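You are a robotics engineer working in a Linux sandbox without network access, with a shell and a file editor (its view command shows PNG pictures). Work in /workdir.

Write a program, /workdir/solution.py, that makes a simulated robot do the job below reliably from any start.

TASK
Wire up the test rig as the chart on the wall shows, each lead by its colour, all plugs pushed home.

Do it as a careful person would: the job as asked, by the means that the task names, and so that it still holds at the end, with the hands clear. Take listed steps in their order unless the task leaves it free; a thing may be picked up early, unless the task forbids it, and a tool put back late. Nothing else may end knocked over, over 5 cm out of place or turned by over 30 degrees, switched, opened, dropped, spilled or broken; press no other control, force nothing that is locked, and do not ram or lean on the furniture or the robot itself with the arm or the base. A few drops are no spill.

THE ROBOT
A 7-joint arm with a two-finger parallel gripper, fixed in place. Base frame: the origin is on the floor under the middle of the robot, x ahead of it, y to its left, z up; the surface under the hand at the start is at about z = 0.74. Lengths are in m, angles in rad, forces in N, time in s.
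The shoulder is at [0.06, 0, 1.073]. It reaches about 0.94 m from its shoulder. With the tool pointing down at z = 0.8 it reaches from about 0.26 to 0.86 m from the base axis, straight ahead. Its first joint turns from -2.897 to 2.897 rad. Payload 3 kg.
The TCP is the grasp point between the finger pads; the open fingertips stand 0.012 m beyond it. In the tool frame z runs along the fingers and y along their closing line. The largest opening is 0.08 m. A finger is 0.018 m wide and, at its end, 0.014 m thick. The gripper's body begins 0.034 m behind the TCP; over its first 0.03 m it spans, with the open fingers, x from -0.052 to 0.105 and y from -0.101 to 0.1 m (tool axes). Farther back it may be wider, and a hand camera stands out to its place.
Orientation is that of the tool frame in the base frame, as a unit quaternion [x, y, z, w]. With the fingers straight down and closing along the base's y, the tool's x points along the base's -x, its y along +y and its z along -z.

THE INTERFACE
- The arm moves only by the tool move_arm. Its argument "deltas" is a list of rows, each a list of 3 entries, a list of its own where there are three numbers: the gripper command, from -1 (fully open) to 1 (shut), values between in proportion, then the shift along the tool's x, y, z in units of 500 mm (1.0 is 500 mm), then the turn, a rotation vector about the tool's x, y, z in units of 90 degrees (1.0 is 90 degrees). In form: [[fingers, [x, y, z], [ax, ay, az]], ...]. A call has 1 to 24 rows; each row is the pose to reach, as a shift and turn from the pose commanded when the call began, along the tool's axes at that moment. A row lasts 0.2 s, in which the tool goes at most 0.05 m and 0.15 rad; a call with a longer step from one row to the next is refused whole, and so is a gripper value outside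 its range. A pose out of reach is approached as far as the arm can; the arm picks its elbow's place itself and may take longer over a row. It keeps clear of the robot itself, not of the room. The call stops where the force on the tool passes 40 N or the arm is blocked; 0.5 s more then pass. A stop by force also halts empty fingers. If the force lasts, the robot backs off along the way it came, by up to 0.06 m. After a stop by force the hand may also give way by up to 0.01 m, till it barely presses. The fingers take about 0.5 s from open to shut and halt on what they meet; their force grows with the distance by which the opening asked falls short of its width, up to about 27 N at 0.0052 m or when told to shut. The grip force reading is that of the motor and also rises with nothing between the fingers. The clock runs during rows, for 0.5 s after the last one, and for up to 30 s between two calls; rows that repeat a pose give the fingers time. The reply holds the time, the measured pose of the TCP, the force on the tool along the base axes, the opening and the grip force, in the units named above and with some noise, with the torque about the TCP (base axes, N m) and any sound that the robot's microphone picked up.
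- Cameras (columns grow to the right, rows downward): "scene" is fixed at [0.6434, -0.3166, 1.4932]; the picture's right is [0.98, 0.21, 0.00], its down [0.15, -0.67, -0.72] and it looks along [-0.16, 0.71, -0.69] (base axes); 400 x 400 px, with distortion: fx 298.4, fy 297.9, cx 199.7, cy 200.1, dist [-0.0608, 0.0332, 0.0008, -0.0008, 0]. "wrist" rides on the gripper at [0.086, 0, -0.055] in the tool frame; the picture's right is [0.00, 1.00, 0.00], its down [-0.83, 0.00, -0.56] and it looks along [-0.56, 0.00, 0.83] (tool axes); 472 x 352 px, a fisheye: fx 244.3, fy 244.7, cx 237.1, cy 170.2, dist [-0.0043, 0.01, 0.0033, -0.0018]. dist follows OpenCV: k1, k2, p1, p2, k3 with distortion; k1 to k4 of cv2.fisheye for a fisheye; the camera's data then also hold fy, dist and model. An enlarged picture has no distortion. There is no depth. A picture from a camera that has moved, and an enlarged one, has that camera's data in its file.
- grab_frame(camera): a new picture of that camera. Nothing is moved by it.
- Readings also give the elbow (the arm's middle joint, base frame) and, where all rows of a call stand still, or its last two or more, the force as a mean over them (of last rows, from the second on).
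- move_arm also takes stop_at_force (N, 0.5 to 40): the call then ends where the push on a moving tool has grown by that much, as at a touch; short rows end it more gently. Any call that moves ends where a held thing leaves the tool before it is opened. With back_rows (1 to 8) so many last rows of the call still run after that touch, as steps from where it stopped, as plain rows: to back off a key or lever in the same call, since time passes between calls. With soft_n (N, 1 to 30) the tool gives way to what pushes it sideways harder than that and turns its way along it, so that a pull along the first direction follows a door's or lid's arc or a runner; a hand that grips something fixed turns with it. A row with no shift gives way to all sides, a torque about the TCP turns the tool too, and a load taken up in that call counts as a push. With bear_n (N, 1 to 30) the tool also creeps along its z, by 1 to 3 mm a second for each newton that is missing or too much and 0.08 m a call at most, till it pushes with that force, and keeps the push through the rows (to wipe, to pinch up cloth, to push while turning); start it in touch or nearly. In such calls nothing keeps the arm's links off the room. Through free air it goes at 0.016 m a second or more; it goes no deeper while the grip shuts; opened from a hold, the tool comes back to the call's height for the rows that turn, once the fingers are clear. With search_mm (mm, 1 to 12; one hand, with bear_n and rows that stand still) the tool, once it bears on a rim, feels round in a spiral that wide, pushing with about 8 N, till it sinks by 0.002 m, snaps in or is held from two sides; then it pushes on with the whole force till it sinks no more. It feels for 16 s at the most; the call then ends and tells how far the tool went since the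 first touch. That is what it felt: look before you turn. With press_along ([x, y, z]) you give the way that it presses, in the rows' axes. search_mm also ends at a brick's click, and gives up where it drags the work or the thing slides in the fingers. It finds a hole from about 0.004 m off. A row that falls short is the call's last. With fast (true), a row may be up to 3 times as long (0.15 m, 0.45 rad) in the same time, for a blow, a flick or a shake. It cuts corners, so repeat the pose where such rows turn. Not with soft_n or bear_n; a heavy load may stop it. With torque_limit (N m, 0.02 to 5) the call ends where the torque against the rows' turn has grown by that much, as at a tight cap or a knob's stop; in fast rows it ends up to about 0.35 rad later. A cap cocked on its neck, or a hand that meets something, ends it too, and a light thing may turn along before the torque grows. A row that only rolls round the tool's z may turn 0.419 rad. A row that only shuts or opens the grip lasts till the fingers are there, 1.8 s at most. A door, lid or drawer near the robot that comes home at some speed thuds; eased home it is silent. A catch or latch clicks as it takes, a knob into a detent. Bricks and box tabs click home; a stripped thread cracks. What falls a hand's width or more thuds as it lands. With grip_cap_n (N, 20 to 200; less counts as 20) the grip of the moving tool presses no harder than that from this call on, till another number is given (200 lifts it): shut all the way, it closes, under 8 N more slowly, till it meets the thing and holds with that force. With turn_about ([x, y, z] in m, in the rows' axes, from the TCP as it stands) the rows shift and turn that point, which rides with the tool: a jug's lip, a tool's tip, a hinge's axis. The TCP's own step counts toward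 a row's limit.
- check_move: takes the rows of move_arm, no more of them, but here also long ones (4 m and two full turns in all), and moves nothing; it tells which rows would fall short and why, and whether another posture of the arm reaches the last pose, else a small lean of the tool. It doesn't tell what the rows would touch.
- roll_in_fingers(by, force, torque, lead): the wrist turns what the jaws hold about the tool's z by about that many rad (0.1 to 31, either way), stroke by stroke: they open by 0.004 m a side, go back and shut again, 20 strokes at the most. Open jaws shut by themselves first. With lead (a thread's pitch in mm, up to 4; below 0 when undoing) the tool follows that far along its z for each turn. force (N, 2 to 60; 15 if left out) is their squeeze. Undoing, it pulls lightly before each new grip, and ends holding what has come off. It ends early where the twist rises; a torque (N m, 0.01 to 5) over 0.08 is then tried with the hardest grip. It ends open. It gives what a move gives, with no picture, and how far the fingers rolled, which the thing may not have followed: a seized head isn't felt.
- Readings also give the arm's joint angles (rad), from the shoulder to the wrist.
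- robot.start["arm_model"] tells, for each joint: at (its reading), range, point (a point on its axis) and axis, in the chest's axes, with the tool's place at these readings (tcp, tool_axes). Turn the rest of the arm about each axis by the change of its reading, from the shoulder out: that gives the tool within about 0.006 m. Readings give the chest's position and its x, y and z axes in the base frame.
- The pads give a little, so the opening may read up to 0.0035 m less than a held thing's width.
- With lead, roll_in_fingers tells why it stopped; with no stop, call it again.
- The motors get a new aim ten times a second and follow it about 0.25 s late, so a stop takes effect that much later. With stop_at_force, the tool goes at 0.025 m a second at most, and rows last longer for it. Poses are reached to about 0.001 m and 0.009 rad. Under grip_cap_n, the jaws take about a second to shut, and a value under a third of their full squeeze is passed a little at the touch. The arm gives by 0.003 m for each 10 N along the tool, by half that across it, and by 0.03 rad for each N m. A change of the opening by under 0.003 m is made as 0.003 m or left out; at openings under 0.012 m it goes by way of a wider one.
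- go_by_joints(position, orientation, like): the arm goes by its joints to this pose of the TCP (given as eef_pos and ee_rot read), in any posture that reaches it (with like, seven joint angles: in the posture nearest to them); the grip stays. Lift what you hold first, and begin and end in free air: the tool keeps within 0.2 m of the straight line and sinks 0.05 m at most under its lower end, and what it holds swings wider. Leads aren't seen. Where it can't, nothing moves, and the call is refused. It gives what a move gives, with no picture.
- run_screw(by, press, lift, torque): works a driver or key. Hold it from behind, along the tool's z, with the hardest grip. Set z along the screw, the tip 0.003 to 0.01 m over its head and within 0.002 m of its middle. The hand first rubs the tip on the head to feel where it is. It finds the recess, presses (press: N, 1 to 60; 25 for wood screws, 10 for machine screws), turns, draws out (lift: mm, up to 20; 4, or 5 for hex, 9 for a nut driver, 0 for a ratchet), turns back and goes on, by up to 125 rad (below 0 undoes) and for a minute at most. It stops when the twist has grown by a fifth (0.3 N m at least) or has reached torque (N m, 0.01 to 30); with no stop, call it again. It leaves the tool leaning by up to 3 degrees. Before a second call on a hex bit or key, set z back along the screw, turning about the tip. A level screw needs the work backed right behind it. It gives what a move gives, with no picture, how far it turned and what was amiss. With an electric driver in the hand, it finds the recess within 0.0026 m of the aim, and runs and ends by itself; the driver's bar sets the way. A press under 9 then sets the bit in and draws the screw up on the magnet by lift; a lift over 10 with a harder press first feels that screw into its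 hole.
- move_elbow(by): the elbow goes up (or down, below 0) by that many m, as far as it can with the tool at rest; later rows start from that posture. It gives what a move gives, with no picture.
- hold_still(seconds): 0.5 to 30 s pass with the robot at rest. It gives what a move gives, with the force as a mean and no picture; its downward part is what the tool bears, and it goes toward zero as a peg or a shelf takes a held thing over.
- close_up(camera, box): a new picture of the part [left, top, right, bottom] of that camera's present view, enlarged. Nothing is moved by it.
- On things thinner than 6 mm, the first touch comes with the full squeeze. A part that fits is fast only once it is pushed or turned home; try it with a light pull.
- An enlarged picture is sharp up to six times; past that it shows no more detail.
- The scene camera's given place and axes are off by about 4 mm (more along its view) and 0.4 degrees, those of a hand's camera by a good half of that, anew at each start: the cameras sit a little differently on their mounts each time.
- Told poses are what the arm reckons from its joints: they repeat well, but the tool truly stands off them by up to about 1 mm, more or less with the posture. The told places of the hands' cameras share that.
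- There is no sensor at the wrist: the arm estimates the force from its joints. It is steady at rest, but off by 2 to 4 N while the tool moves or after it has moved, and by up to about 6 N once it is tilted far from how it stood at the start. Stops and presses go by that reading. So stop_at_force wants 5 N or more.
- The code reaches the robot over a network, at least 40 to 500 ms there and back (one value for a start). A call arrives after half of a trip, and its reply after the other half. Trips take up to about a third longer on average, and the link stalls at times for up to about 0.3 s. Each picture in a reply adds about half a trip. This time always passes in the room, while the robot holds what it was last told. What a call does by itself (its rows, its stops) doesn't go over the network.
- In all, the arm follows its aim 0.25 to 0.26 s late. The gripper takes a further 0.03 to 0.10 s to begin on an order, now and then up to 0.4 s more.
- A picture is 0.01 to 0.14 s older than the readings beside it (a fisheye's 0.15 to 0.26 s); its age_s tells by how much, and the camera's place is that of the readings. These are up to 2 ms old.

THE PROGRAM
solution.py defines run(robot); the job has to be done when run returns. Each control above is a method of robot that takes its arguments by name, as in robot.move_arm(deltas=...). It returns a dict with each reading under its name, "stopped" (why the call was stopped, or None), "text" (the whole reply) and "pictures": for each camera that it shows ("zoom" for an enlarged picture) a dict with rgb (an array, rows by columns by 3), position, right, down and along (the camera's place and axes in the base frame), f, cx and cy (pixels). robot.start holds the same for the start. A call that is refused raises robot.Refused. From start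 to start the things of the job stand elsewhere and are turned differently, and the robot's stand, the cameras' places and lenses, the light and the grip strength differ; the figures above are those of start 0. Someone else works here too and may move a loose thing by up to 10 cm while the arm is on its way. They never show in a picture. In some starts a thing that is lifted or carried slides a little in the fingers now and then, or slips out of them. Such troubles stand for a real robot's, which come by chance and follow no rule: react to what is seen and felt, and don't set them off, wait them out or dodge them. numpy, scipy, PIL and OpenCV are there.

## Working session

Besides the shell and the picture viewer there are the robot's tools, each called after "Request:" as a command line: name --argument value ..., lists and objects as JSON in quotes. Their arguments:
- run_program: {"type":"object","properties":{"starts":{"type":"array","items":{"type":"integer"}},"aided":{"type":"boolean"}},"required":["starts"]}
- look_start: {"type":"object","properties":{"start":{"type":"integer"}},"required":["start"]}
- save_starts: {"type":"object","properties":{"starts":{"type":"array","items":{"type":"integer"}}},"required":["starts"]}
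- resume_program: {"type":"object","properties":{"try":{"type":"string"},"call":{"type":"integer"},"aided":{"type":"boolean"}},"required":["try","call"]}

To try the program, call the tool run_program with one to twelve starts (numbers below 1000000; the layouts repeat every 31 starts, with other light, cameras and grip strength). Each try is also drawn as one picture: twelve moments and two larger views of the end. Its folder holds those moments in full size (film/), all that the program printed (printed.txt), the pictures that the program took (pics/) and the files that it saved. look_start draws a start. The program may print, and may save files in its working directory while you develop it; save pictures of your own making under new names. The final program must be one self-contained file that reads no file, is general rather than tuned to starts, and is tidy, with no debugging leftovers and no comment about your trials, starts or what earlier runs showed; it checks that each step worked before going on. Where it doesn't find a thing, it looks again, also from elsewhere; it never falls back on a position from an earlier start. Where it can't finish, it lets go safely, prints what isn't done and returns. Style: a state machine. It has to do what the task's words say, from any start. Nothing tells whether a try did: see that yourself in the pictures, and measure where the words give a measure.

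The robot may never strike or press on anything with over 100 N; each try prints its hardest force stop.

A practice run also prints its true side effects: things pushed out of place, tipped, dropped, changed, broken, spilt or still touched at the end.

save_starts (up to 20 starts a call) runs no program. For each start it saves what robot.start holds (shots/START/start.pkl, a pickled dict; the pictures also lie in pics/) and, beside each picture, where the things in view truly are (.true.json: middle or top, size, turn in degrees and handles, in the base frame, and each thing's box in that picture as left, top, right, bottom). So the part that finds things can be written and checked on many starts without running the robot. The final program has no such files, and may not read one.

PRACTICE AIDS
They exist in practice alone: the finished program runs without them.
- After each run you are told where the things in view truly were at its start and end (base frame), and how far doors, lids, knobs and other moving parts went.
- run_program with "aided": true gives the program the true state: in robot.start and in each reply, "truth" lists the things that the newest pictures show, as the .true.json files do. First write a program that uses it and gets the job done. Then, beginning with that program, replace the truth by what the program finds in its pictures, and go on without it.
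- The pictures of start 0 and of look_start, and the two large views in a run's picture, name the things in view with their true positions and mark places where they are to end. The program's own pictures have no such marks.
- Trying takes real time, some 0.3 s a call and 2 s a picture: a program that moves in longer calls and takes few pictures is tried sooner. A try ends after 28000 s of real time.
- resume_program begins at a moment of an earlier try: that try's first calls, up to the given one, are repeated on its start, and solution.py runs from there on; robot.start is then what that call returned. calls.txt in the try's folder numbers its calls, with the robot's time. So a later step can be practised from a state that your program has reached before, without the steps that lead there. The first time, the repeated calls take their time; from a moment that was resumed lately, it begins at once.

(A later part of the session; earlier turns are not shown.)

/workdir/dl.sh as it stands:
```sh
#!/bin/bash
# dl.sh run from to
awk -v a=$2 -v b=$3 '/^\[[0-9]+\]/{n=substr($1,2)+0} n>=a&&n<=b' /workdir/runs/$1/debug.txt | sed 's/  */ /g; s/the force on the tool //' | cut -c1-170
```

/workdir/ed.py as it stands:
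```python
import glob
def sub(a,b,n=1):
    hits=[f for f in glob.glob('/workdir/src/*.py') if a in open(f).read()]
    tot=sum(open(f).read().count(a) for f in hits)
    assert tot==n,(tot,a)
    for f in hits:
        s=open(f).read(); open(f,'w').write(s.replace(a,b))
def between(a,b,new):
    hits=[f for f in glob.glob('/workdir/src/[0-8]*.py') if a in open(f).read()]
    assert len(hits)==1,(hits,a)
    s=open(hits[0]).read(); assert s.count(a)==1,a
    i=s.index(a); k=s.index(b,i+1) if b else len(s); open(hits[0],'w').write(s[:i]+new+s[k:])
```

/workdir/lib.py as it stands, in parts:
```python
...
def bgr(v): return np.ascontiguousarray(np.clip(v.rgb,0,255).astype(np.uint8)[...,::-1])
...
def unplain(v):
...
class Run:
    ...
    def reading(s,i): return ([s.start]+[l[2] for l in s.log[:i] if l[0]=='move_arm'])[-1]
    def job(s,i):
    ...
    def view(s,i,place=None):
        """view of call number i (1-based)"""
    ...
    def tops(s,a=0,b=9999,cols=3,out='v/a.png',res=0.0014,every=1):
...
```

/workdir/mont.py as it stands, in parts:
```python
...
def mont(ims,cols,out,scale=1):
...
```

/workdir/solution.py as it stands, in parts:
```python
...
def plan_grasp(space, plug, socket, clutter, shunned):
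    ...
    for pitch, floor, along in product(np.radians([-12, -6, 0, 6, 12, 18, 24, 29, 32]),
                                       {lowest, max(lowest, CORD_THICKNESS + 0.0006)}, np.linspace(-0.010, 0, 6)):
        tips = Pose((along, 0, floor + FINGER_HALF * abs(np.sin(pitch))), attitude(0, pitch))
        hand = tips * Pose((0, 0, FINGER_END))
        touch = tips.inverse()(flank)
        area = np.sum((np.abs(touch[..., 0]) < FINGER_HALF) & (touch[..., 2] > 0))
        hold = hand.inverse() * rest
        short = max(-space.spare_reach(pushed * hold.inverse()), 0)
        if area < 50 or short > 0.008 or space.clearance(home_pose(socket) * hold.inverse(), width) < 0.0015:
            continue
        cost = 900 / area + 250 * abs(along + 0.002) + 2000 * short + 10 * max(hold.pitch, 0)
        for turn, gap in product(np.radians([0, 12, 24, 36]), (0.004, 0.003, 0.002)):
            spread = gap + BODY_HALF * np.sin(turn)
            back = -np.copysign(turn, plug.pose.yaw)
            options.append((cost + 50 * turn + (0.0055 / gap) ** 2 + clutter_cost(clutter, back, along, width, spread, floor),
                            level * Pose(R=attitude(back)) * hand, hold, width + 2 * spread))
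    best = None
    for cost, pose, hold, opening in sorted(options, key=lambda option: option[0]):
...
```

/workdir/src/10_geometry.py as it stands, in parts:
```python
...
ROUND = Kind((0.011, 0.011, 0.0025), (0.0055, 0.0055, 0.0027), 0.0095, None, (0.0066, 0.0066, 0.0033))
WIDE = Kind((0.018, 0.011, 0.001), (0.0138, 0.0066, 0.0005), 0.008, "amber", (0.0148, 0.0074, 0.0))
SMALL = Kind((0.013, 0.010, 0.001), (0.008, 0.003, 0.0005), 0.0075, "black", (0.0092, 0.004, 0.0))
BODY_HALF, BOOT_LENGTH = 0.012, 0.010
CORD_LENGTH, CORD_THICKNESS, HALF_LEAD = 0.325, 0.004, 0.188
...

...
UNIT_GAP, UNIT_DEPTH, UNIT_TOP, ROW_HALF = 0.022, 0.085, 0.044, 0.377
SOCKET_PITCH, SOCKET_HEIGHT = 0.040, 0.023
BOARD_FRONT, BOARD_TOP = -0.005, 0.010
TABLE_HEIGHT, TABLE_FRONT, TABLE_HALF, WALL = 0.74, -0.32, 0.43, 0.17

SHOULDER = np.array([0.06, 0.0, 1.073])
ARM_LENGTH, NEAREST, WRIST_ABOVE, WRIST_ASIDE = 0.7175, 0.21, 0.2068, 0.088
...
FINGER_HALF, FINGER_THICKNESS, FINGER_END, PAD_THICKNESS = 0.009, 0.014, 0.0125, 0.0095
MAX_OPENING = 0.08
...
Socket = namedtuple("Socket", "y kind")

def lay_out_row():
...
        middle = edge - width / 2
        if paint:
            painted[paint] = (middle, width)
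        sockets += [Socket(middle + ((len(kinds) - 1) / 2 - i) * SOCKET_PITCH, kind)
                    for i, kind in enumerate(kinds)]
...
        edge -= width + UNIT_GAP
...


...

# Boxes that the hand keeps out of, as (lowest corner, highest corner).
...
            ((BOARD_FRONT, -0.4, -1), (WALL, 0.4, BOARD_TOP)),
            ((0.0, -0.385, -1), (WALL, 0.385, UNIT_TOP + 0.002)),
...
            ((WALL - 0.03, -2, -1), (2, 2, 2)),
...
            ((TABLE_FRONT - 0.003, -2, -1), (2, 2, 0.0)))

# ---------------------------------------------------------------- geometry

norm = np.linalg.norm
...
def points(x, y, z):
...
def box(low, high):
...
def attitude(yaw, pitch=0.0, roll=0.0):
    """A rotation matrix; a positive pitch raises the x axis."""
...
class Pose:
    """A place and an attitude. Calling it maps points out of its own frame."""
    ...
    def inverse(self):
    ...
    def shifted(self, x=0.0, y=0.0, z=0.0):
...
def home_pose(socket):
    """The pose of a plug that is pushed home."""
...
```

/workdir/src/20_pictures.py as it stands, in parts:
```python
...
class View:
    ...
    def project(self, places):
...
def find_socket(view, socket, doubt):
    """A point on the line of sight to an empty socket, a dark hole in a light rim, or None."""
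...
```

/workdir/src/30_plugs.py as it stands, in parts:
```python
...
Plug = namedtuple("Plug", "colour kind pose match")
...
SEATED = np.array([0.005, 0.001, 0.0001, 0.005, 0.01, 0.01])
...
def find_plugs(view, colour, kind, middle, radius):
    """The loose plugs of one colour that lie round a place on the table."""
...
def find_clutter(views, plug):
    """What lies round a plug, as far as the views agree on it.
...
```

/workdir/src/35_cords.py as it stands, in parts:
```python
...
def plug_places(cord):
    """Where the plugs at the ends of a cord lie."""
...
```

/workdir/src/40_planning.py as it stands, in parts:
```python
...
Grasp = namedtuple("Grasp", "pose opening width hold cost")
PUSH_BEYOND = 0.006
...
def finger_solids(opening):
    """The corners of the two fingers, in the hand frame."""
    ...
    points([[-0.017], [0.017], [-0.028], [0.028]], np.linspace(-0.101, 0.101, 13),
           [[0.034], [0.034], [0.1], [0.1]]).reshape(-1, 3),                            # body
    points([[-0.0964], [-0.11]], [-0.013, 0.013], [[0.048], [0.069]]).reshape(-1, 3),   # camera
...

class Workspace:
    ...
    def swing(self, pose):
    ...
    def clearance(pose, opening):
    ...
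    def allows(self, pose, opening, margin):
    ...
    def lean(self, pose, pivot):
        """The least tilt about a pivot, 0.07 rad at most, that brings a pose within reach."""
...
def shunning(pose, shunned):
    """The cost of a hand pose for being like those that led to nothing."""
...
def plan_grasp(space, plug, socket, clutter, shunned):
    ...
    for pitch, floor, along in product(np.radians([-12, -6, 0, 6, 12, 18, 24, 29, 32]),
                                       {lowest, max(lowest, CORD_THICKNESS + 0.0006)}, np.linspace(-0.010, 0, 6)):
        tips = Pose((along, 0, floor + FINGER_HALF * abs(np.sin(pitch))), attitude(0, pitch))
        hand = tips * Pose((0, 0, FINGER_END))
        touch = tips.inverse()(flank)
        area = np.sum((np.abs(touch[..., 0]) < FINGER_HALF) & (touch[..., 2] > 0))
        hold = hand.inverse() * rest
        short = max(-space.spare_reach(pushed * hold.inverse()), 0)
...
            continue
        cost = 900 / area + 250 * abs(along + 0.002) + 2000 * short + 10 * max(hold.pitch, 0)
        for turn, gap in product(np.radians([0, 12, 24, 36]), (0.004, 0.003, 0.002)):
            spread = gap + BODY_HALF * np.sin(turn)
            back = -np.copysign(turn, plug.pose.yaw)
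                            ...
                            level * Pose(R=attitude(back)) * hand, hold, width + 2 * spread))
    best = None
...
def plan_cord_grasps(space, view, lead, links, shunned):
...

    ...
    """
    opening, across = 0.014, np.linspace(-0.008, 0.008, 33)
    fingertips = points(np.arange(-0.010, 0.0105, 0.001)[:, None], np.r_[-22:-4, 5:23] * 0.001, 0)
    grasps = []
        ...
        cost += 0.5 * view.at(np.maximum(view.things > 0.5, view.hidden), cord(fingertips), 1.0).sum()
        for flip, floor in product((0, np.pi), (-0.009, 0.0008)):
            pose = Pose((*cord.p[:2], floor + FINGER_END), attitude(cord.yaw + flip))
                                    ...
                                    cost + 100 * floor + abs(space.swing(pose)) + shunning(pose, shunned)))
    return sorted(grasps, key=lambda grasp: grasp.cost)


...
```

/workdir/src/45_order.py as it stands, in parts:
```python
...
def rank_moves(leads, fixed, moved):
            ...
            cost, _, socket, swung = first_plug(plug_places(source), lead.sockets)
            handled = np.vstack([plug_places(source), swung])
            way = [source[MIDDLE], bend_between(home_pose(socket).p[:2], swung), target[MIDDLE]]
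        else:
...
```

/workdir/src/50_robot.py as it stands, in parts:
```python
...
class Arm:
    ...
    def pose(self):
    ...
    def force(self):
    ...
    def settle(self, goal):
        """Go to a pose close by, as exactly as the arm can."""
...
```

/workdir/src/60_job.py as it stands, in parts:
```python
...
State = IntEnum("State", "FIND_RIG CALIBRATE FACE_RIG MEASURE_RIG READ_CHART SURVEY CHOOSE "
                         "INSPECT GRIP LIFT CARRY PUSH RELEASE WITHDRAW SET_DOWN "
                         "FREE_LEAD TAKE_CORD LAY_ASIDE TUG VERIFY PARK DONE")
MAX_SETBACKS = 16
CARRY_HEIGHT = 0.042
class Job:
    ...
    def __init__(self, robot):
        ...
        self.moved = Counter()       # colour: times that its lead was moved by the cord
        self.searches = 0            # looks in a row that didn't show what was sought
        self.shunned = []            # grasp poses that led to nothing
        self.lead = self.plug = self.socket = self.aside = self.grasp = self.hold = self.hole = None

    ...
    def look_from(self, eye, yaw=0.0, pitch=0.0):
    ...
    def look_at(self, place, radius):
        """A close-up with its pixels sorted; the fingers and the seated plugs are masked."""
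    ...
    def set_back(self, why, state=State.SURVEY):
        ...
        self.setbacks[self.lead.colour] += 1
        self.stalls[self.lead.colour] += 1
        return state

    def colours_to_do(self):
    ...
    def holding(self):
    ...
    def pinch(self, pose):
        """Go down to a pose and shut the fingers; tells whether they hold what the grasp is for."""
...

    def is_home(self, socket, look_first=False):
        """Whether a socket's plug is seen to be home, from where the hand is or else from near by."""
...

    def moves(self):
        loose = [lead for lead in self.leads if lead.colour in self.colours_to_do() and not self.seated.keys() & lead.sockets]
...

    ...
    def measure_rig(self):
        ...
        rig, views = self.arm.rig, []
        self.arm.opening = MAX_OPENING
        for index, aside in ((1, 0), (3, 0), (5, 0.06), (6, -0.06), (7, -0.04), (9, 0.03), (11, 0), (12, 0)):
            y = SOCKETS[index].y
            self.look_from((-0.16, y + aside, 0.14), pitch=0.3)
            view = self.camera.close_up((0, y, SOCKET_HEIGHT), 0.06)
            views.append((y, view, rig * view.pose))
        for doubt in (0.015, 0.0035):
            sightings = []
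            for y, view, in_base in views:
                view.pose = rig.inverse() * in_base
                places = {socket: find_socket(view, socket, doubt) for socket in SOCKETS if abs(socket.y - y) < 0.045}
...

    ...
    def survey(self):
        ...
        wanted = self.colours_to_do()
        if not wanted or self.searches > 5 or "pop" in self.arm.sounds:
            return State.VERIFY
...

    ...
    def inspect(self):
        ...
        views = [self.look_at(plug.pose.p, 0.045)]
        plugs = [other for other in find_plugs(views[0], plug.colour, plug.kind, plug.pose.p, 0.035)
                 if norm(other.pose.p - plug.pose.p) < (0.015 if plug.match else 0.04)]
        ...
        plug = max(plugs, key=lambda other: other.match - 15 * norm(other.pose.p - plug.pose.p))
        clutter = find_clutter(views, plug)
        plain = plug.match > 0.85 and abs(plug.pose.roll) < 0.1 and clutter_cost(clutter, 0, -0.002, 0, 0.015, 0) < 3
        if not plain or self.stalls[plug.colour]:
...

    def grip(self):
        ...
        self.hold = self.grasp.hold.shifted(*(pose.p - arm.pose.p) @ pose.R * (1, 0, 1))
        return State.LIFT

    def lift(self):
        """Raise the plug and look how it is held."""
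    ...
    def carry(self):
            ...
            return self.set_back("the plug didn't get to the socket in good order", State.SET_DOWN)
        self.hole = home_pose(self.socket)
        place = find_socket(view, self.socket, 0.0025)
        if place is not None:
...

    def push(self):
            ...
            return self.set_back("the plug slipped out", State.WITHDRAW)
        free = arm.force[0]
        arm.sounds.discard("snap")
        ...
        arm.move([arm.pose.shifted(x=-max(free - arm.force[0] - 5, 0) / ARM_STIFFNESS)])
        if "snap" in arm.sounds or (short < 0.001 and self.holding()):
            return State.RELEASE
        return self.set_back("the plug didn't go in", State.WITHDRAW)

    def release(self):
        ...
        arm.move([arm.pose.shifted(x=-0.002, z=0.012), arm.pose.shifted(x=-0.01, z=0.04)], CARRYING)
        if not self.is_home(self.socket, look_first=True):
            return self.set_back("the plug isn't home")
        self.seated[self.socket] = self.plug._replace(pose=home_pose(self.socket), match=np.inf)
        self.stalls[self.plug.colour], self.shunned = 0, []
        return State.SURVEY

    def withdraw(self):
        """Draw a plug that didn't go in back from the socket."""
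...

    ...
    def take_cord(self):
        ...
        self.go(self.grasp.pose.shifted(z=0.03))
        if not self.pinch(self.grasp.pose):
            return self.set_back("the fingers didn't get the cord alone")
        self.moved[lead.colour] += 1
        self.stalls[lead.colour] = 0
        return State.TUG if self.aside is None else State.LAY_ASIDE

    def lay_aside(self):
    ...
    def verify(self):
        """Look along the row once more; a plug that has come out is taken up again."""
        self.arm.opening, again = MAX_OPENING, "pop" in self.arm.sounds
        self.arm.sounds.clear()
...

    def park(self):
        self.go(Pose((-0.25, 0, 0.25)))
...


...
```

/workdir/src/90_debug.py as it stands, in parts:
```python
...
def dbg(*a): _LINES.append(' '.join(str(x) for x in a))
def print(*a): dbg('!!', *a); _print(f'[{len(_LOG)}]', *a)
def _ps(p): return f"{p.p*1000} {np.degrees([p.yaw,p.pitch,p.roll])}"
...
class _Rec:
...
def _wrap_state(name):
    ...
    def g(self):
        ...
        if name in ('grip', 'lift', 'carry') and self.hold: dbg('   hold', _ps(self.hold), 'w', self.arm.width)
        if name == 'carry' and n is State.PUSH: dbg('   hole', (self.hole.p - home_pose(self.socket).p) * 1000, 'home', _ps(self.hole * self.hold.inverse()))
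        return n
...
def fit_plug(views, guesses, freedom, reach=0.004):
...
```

View /workdir/v/a.png

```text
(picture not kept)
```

```bash
cd /workdir && python3 - <<'E'
from ed import *
between('# The units from left to right','UNIT_GAP,','''# The units from left to right: paint (if it is a bright one), width, height of the fittings on top and sockets.
UNITS = ((None, 0.044, 0.068, (ROUND,)), ("purple", 0.080, 0.055, (ROUND, ROUND)),
         ("blue", 0.056, 0.064, (WIDE,)), ("green", 0.120, 0.061, (ROUND, WIDE, WIDE)),
         (None, 0.052, 0.077, (WIDE,)), ("red", 0.120, 0.055, (WIDE, WIDE, SMALL)),
         (None, 0.046, 0.067, (SMALL,)), (None, 0.080, 0.046, (SMALL, SMALL)))
''')
between('# Boxes that the hand keeps out of','SHOULDER = np','')
between('def lay_out_row():','# ---------------------------------------------------------------- geometry','''def lay_out_row():
    """The sockets from left to right, (middle, width) of each brightly painted unit, and the fittings' boxes."""
    sockets, painted, fittings, edge = [], {}, [], ROW_HALF
    for paint, width, height, kinds in UNITS:
        middle = edge - width / 2
        if paint:
            painted[paint] = (middle, width)
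        sockets += [Socket(middle + ((len(kinds) - 1) / 2 - i) * SOCKET_PITCH, kind)
                    for i, kind in enumerate(kinds)]
        fittings.append(((0.033, edge - width, -1), (WALL, edge, height)))
        edge -= width + UNIT_GAP
    return sockets, painted, fittings


SOCKETS, PAINTED_UNITS, FITTINGS = lay_out_row()

# Boxes that the hand keeps out of, as (lowest corner, highest corner).
FIXTURES = (*FITTINGS,
            ((BOARD_FRONT, -0.4, -1), (WALL, 0.4, BOARD_TOP)),
            ((0.0, -0.385, -1), (WALL, 0.385, UNIT_TOP + 0.002)),
            ((0.04, 0.225, -1), (0.07, 0.257, 0.11)),   # aerials
            ((0.04, -0.382, -1), (0.07, -0.35, 0.11)),
            ((WALL - 0.03, -2, -1), (2, 2, 2)),
            ((-2, -2, -1), (2, -0.5, 0.12)),            # the bench next door
            ((TABLE_FRONT - 0.003, -2, -1), (2, 2, 0.0)))

''')
sub('''    box((-0.05, -0.05, 0.2), (0.05, 0.05, 0.29))])                                 # wrist''','''    points(0.052, [-0.018, 0, 0.018], [[0.041], [0.08]]).reshape(-1, 3),                # box on the far side
    box((-0.05, -0.05, 0.2), (0.05, 0.05, 0.29))])                                      # wrist''')
sub('''.reshape(-1, 3),                       # body''','''.reshape(-1, 3),                            # body''')
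sub('''        if area < 50 or short > 0.008 or space.clearance(home_pose(socket) * hold.inverse(), width) < 0.0015:
''','''        room = min(space.clearance(home_pose(socket) * Pose(R=attitude(0, slip)) * hold.inverse(), width) for slip in (0, -0.06))
        if area < 50 or short > 0.008 or room < 0.0015:
''')
E
for s in 17 18 19 20 21 22 23 24 25 26 27 28; do awk '/ verify/{f=1;o=""} f&&/fit/{split($0,a,"d \\["); split(a[2],b," "); o=o sprintf("%5.1f", b[1])} END{print o}' runs/019_start$s/debug.txt; done; echo; for s in 17 18 19 20 21 22 23 24 25 26 27 28; do grep -A1 " release" runs/019_start$s/debug.txt | grep fit | tr -d '[]' | sort -k5,5gr | awk '{printf "%5.1f",$12} END{print ""}'; done
```

```text
 -0.2 -0.3 -1.1-12.5  0.0-11.9 -0.7 -0.2 -0.3 -0.6 -0.4 -0.4 -0.7  0.6
  0.0  0.3 -0.1-11.8  0.3-11.7 -0.0 -1.4  0.3  0.3  0.2  0.5  0.2  0.3
 -0.1 -0.0 -0.4-12.3  0.5-12.2 -0.3 -1.4 -0.1  0.3  0.1  0.3  0.3  0.5
  0.5  0.1  0.1-11.6  0.3-11.7 -0.1 -0.9  0.0 -0.0  0.1  0.5 -0.2  0.1
 -0.1  0.3 -0.5-11.8  0.3-11.9  0.1  0.3  0.0  0.0  0.4 -1.1 -0.1 -0.0
  0.6  0.4 -0.1-11.8  0.5-12.2  0.1 -0.0  0.1 -0.0 -0.0  0.2 -0.6  0.3
  0.3  0.4  0.8-11.8  0.4-12.7  0.3  1.1  0.2 -0.4  0.3  0.6  0.6  0.6
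 -0.2  0.2 -0.8-11.9  0.3-11.1 -0.5 -0.6  0.2 -0.1  0.1 -0.4 -0.3  0.2
 -0.2  0.5 -0.1-11.7  0.4-12.1 -0.0  0.3  0.2  0.2 -0.1  0.2  0.0  0.5
 -0.9 -0.5 -1.0-12.8 -0.3-12.8 -1.2 -0.6 -1.0 -0.7 -0.6  0.4 -0.3
  1.2  1.4  0.6-11.5 -0.6-11.3  0.5  0.8  0.8  0.3  0.8  0.6  0.2  2.2
  0.3  0.5 -0.0-11.9  0.2-12.0 -0.1  0.2 -0.2 -0.4  0.1  0.2 -0.2  0.3

 -1.0 -0.4 -0.9 -0.8  0.5 -0.7 -0.5 -0.7 -0.3 -0.0  0.1 -0.3 -0.2  0.1
  0.2  1.0 -0.1  0.1  0.3  0.5 -0.2 -1.3 -0.1  0.0  0.4  0.5  0.4  0.4
 -0.7  0.0 -0.8 -0.5  1.0 -0.2 -0.2 -1.3 -0.1 -0.3 -0.0  0.6  0.2  0.2
  0.4  0.2  0.6  0.1  0.4  0.0  0.0 -0.9 -0.0  0.2 -0.0  0.5  0.6  0.0
 -0.3  0.5 -0.5  0.4  0.3  0.1 -0.0  0.6 -0.0  0.0  0.6  0.4 -0.2  0.2
 -2.1 -1.2 -0.2 -0.0 -0.1 -0.4 -0.2 -0.1 -0.2 -0.1 -0.3  0.2  0.2  0.4
 -0.6  0.6  0.1 -0.2  0.7 -1.7  0.2 -0.7  0.1  0.3  0.5  0.2  0.4  0.1  0.2
 -0.2  0.1  0.4 -0.5  0.4 -0.7 -0.6 -0.4 -0.3 -0.1 -0.7  0.0 -0.6  0.3
 -0.3  0.4 -0.2  0.2  0.6  0.2  0.3 -0.6  0.1  0.1  0.3  0.4  0.3  0.5
 -0.1  0.4 -1.1 -0.5 -0.3 -0.4 -0.5 -1.9  0.0 -0.4 -0.3 -0.3  1.4  0.2
  1.2  1.7  1.1  0.8 -0.8  0.5  1.1  1.1  0.6  0.3  0.7  1.0  0.6  0.8
  0.2  0.7 -1.2 -0.2  0.6 -0.2 -0.4  0.1 -0.3 -0.3 -0.0  0.3 -0.5  0.1
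```

```bash
cd /workdir && python3 - <<'E'
from ed import *
between('    def is_home(self, socket, look_first=False):','    def moves(self):','''    def in_socket(self):
        return norm(self.plug.pose.p - home_pose(self.socket).p) < 0.008

    def check_seat(self, look_first=False):
        """Look whether the socket's plug is home; if it isn't, returns the state that sees to it.

        The more often a plug has been pushed, the likelier it is that a gap is an error of sight.
        """
        socket = self.socket
        home = Plug(self.wiring[socket], socket.kind, home_pose(socket), np.inf)
        guesses = [home._replace(pose=home.pose.shifted(x=x)) for x in (0, -0.004)]
        seen = []
        for aside in [None] * look_first + [0, 0.04, -0.04]:
            if aside is not None:
                self.look_from((-0.09, socket.y + aside, 0.14))
            seen.append(fit_plug([self.look_at(home.pose.p, 0.03)], guesses, SEATED, 0.003))
            if seen[-1].match > 0.5 and home.pose.p[0] - seen[-1].pose.p[0] < 0.0006 * (1 + min(self.pushes[socket], 3)):
                self.seated[socket] = home
                return None
        self.seated.pop(socket, None)
        self.plug = max(seen, key=lambda plug: plug.match)
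        return self.set_back("a plug isn't home", State.INSPECT if self.plug.match > 0.5 else State.SURVEY)

''')
sub('''        self.searches = 0            # looks''','''        self.pushes = Counter()      # socket: times that its plug was pushed firm
        self.searches = 0            # looks''')
sub('self.hold = self.hole = None','self.hold = self.home = None')
sub('''        self.stalls[self.lead.colour] += 1
        return state
''','''        self.stalls[self.lead.colour] += 1
        return state if self.arm.opening == 0 or self.lead.colour in self.colours_to_do() else State.SURVEY
''')
between('''        plugs = [other for other in find_plugs(views[0]''','''        clutter = find_clutter(views, plug)
        plain''','''        if not self.in_socket():
            plugs = [other for other in find_plugs(views[0], plug.colour, plug.kind, plug.pose.p, 0.035)
                     if norm(other.pose.p - plug.pose.p) < (0.015 if plug.match > 0.62 else 0.04)]
            if not plugs:
                return self.set_back("the plug isn't where it was seen")
            plug = max(plugs, key=lambda other: other.match - 15 * norm(other.pose.p - plug.pose.p))
''')
sub('''        return State.LIFT

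''','''        if not self.in_socket():
            return State.LIFT
        self.home = arm.pose.shifted(x=-BODY_HALF - self.plug.pose.p[0])
        return State.PUSH

''')
between('''        self.hole = home_pose(self.socket)
''','''        free = arm.force[0]''','''        hole, place = home_pose(self.socket), find_socket(view, self.socket, 0.0025)
        if place is not None:
            hole = hole.shifted(y=place[1] - self.socket.y, z=0.5 * (place[2] - SOCKET_HEIGHT))
        home = hole * self.hold.inverse()
        self.home = arm.space.lean(home.shifted(x=PUSH_BEYOND), hole((BODY_HALF + 0.005, 0, 0))) * home
        arm.settle(self.home.shifted(x=-self.plug.kind.tip_length - 0.003))
        return State.PUSH if self.holding() else self.set_back("the plug slipped out", State.WITHDRAW)

    def push(self):
        """Push the plug straight in till it snaps and stands firm."""
        arm, home = self.arm, self.home
''')
sub('''        if "snap" in arm.sounds or (short < 0.001 and self.holding()):
''','''        if "snap" in arm.sounds or (self.holding() and short < (0.002 if self.in_socket() else 0.001)):
            self.pushes[self.socket] += 1
''')
between('''        if not self.is_home(self.socket, look_first=True):''','''    def withdraw''','''        self.stalls[self.plug.colour], self.shunned = 0, []
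        return self.check_seat(look_first=True) or State.SURVEY

''')
between('''        self.arm.opening, again = MAX_OPENING''','''    def park(self)''','''        self.arm.opening = MAX_OPENING
        for socket in sorted(self.seated):
            self.socket, self.lead = socket, next(lead for lead in self.leads if socket in lead.sockets)
            remedy = self.check_seat()
            if remedy:
                return remedy
        self.arm.sounds.clear()
        return State.SURVEY if self.colours_to_do() and self.searches <= MAX_SEARCHES else State.PARK

''')
sub('self.searches > 5 or','self.searches > MAX_SEARCHES or')
sub('MAX_SETBACKS = 16','MAX_SETBACKS, MAX_SEARCHES = 16, 5')
sub("dbg('   hole', (self.hole.p - home_pose(self.socket).p) * 1000, 'home', _ps(self.hole * self.hold.inverse()))","dbg('   hole home', _ps(self.home))")
sub("if name == 'carry' and n is State.PUSH","if n is State.PUSH")
E
./dl.sh 019_start23 110 132 | grep -v survey; ./dl.sh 019_start23 358 435 | grep -v "survey\|choose"; rm -f v/a.png; python3 -c "
from lib import *
r=Run('019_start23'); r.tops(0,640,3,res=0.0018)
"
```

```text
[123] t=170 choose
 -> red [-111.9 26.8 5.5] [30.7 0.2 -0. ] m=0.89 socket 3 aside None under {'yellow'} []
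[123] t=170 inspect
 plug red [-110.5 27. 5.6] [30.9 0.1 -0.6] m=0.89
 grasp [-112.2 26. 14. ] [30.9 0. 0. ] hold [ 2. 0. -8.4] [0. 0.1 0. ] gap 4.0 cost 7
[129] t=180 grip
 fit 131 red [-110.4 27.2 5.6] [30.9 -0.2 -0.6] m=0.96 d [ 0.2 0.1 -0. ] [-0. -0.4 0. ]
 hold [ 1.4 0. -8.1] [0. 0.1 0. ] w 0.0171
 -> green [-207.6 207.9 5.5] [15.8 0. 0. ] m=0.84 socket 4 aside 0.15301798370873282 under set() []
[359] t=511 take_cord
!! green lead: the fingers didn't get the cord alone
 cord grasp [-377.1 190.5 3.5] [94.1 0. 0. ] cost 4 w 0.013
 -> green [-215.9 204.2 5.5] [19.1 0.1 0. ] m=0.83 socket 4 aside 0.1524882817525144 under set() []
[373] t=534 take_cord
!! green lead: the fingers didn't get the cord alone
 cord grasp [-383.1 194.5 3.5] [80.2 0. 0. ] cost 4 w 0.013
 -> green [-216.6 203.8 5.5] [18.8 0. 0. ] m=0.81 socket 4 aside 0.1521478812183295 under set() []
[387] t=557 take_cord
!! green lead: the fingers didn't get the cord alone
 cord grasp [-380.6 185.9 13.3] [95.7 0. 0. ] cost 11 w 0.013
 -> green [-215.7 203.7 5.5] [18.5 0.1 0. ] m=0.82 socket 4 aside 0.1521399325462635 under set() []
[398] t=578 take_cord
!! green lead: the fingers didn't get the cord alone
 cord grasp [-383.1 197.8 13.3] [72.9 0. 0. ] cost 14 w 0.013
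 -> green [-216.1 204.8 5.5] [19.2 0.1 0. ] m=0.82 socket 4 aside 0.15228988092970278 under set() []
[410] t=597 take_cord
!! green lead: the fingers didn't get the cord alone
 cord grasp [-375.1 179.4 3.5] [125.4 0. 0. ] cost 15 w 0.013
 -> green [-216.4 204.2 5.5] [18.2 0. 0. ] m=0.84 socket 4 aside 0.15247891430168728 under set() []
[424] t=623 take_cord
 cord grasp [-381.3 205.1 3.5] [65. 0. 0.] cost 10 w 0.0027
[431] t=638 lay_aside
```

View /workdir/v/a.png

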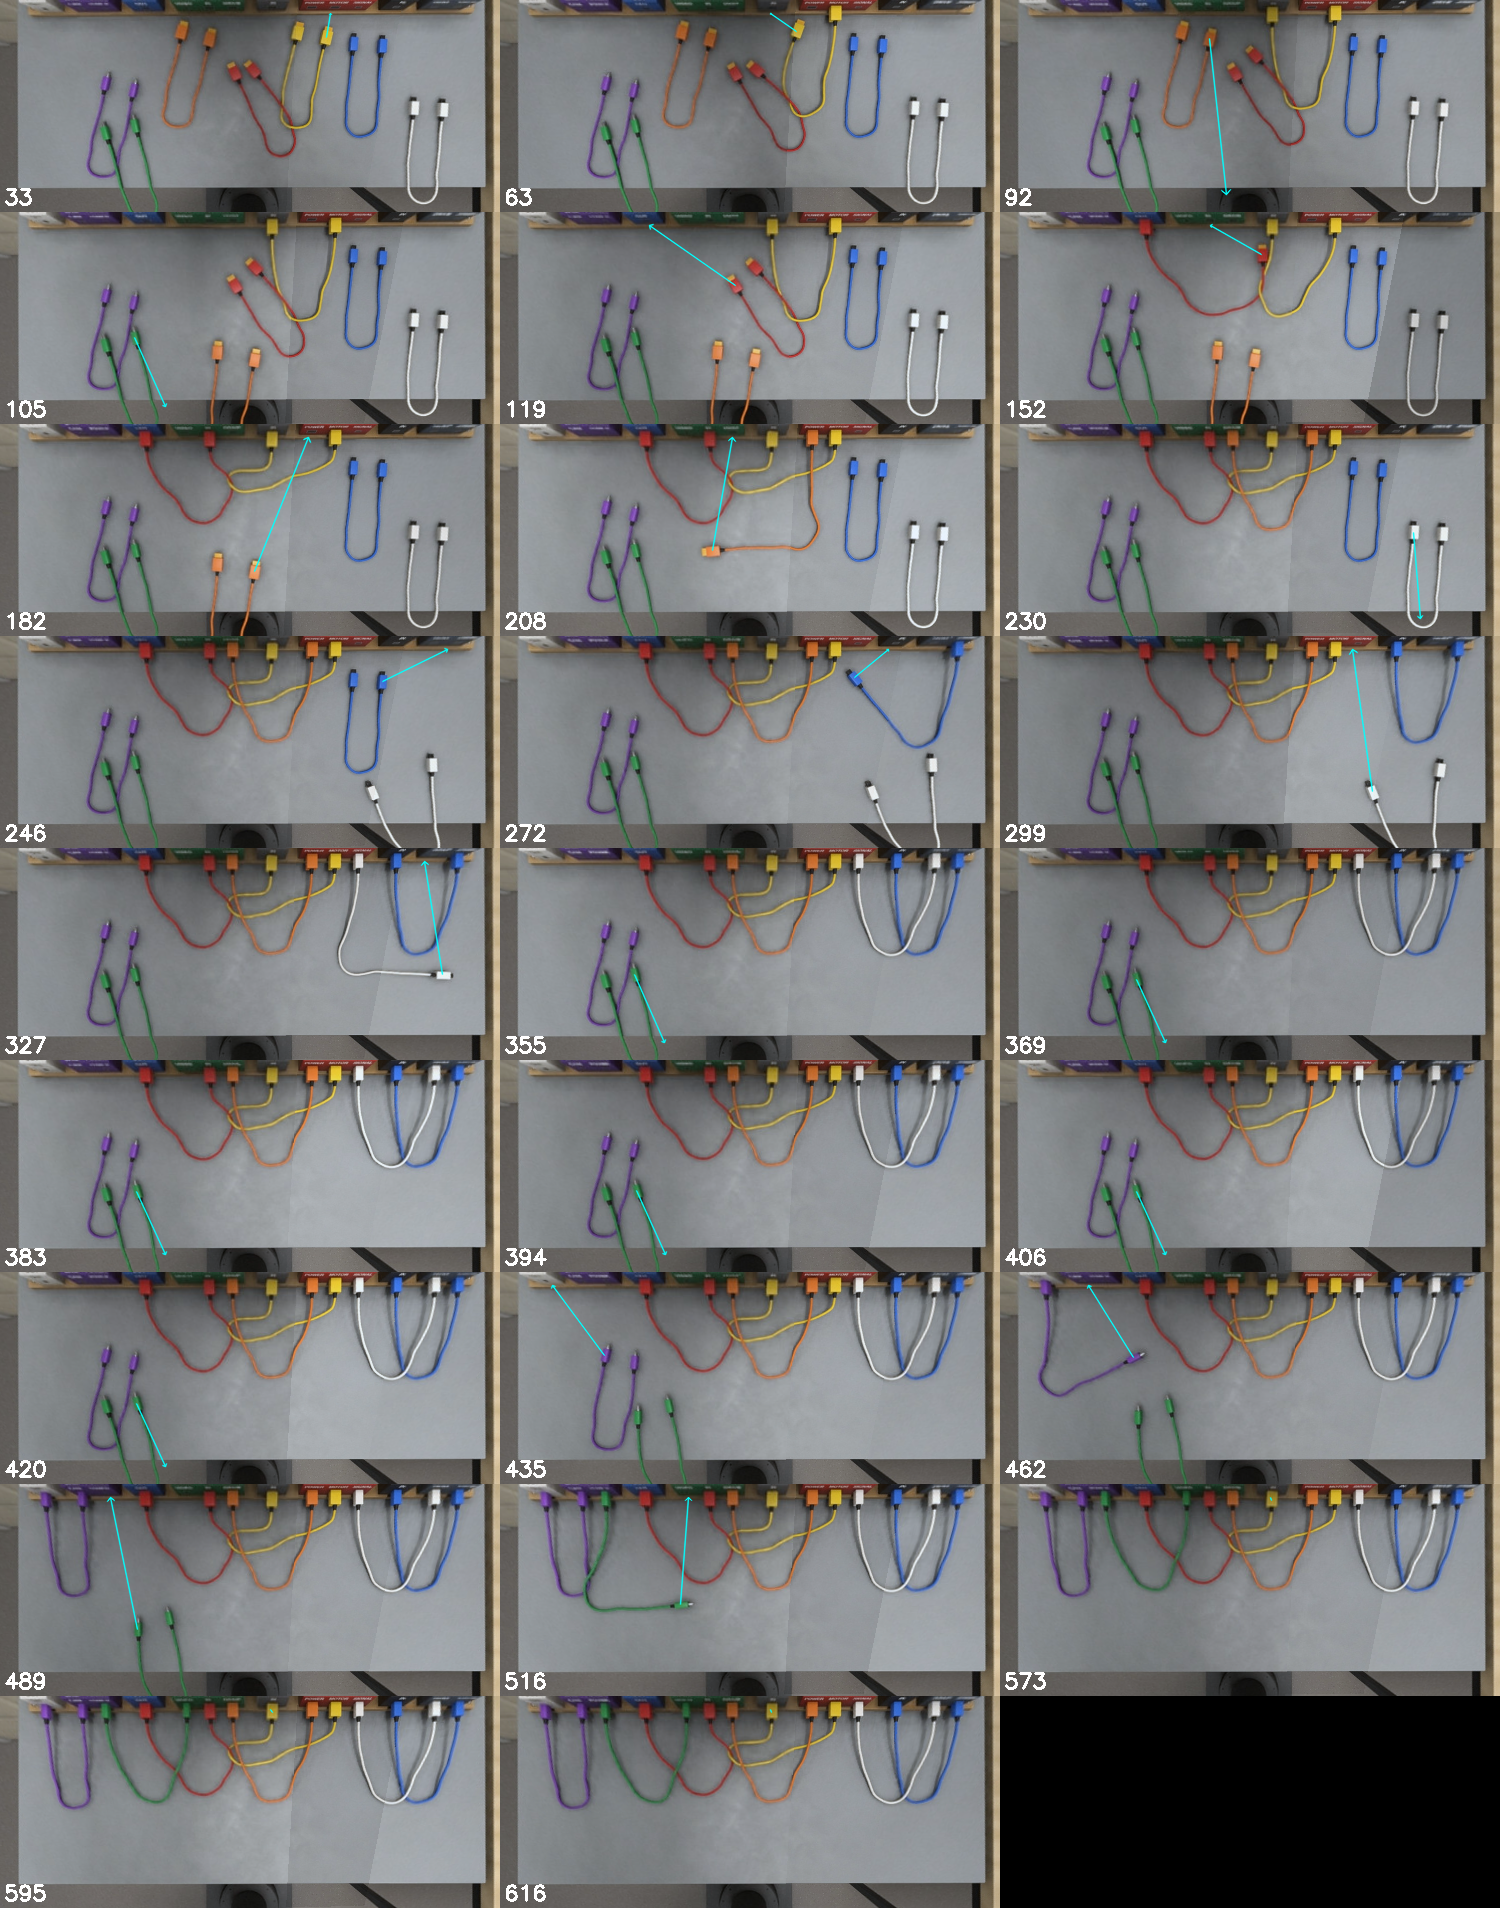

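```bash
cd /workdir && rm -f v/a.png; python3 -c "
from lib import *
ims=[]
for n in ('019_start23','019_start17'):
  r=Run(n)
  for k,x in enumerate(r.states):
    if x[1]=='take_cord':
        e=r.states[k+1]; g=unplain(e[2])['grasp']; L=unplain(x[2])['lead']
        if L.colour!='green': continue
        j=r.job(x[0]); o=[]
        for i in range(x[0],e[0]):
            if r.log[i][0]=='close_up': ci=i+1
            else: j.arm.reading=r.log[i][2]; o.append((round(j.arm.pose.p[2]*1000),j.arm.width,'S' if j.arm.reading['stopped'] else ''))
        print(x[0],o[-4:])
        v=r.view(ci); im=bgr(v)
        cv2.polylines(im,[np.int32(v.project(points(*L.cord.T,0.002)))],False,(0,0,255),1)
        for s in finger_solids(g.opening): cv2.polylines(im,[cv2.convexHull(np.int32(v.project(g.pose(s[:4]))))],True,(255,255,0),1)
        ims.append(im)
mont(ims[:8],4,'v/a.png',0.7)
"
```

```text
109 [(3, 0.0139, ''), (3, 0.0, ''), (3, 0.013, ''), (48, 0.013, '')]
359 [(4, 0.0141, ''), (4, 0.0, ''), (4, 0.013, ''), (49, 0.013, '')]
373 [(3, 0.0137, ''), (3, 0.0, ''), (3, 0.013, ''), (48, 0.013, '')]
387 [(13, 0.0139, ''), (13, 0.0, ''), (13, 0.013, ''), (58, 0.013, '')]
398 [(13, 0.0137, ''), (13, 0.0, ''), (13, 0.013, ''), (58, 0.013, '')]
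410 [(4, 0.0139, ''), (4, 0.0, ''), (4, 0.013, ''), (49, 0.013, '')]
424 [(3, 0.0143, ''), (4, 0.0143, ''), (4, 0.0143, ''), (4, 0.0027, '')]
37 [(14, 0.0139, ''), (13, 0.0139, ''), (14, 0.0139, ''), (14, 0.0031, '')]
104 [(3, 0.0136, ''), (3, 0.0, ''), (3, 0.0129, ''), (48, 0.0129, '')]
407 [(34, 0.0139, ''), (4, 0.0139, ''), (3, 0.0139, ''), (3, 0.0024, '')]
```

View /workdir/v/a.png

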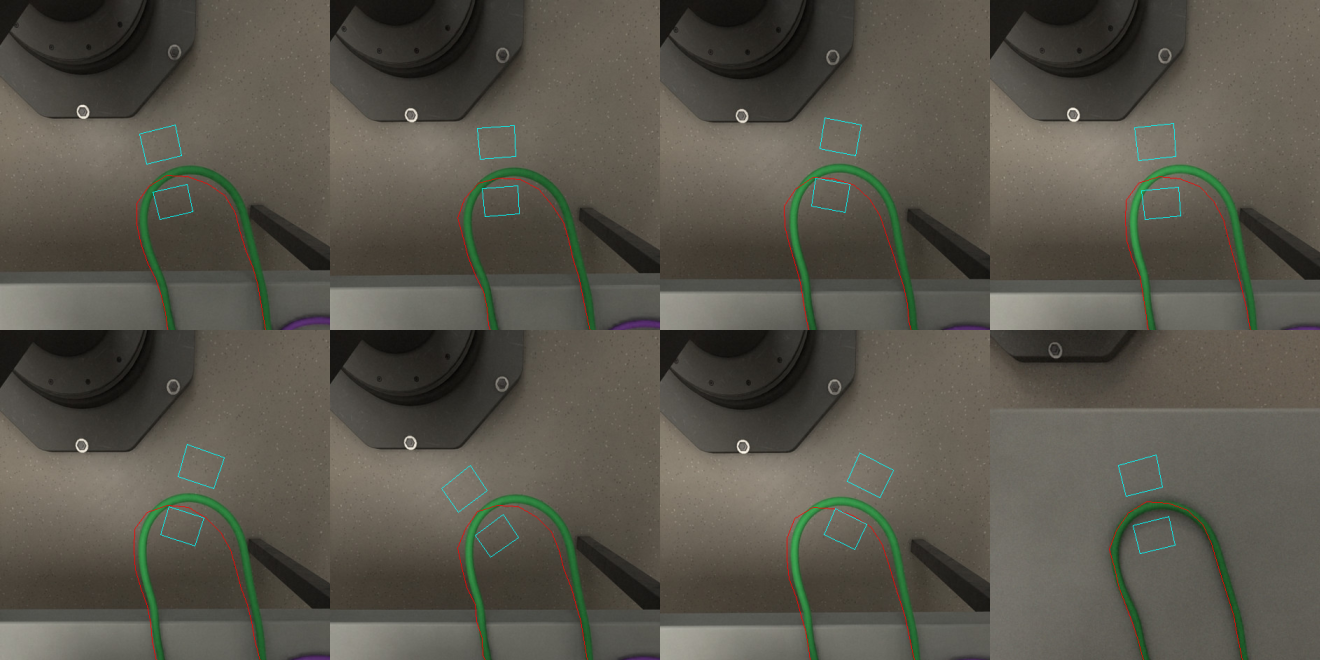

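```bash
cd /workdir && python3 - <<'E'
from ed import *
sub('''    opening, across = 0.014, np.linspace(-0.008, 0.008, 33)
''','''    across = np.linspace(-0.010, 0.010, 41)
''')
between('''        for flip, floor in product((0, np.pi), (-0.009, 0.0008)):''','''    return sorted(grasps''','''        overhang = TABLE_FRONT - cord.p[0]
        droop = 0.3 * overhang if overhang > 0.03 else 0
        opening = 0.014 + droop / 2
        for flip in (0, np.pi):
            pose = Pose((*cord.p[:2], FINGER_END + 0.0008 - droop), attitude(cord.yaw + flip))
            if space.allows(pose, opening, 0.0005):
                grasps.append(Grasp(pose, opening, CORD_THICKNESS, pose.inverse() * cord,
                                    cost + abs(space.swing(pose)) + shunning(pose, shunned)))
''')
sub('''        if not self.pinch(self.grasp.pose):
            return self.set_back("the fingers didn't get the cord alone")
        self.moved[lead.colour] += 1
''','''        self.moved[lead.colour] += 1
        if not self.pinch(self.grasp.pose):
            return self.set_back("the fingers didn't get the cord alone")
''')
sub('''            handled = np.vstack([plug_places(source), swung])
''','''            cost += 2 * (start == 0 and bool(lead.under - {other.colour for other in leads}))
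            handled = np.vstack([plug_places(source), swung])
''')
E
rm -f v/a.png; python3 -c "
from lib import *
r=Run('019_start21'); r.tops(0,640,3,res=0.0018,out='v/b.png',every=2)
r=Run('019_start24'); r.tops(150,640,3,res=0.0018,out='v/c.png')
cv2.imwrite('v/a.png',np.vstack([cv2.imread('v/b.png'),cv2.imread('v/c.png')]))
"
```

```text
(no output)
```

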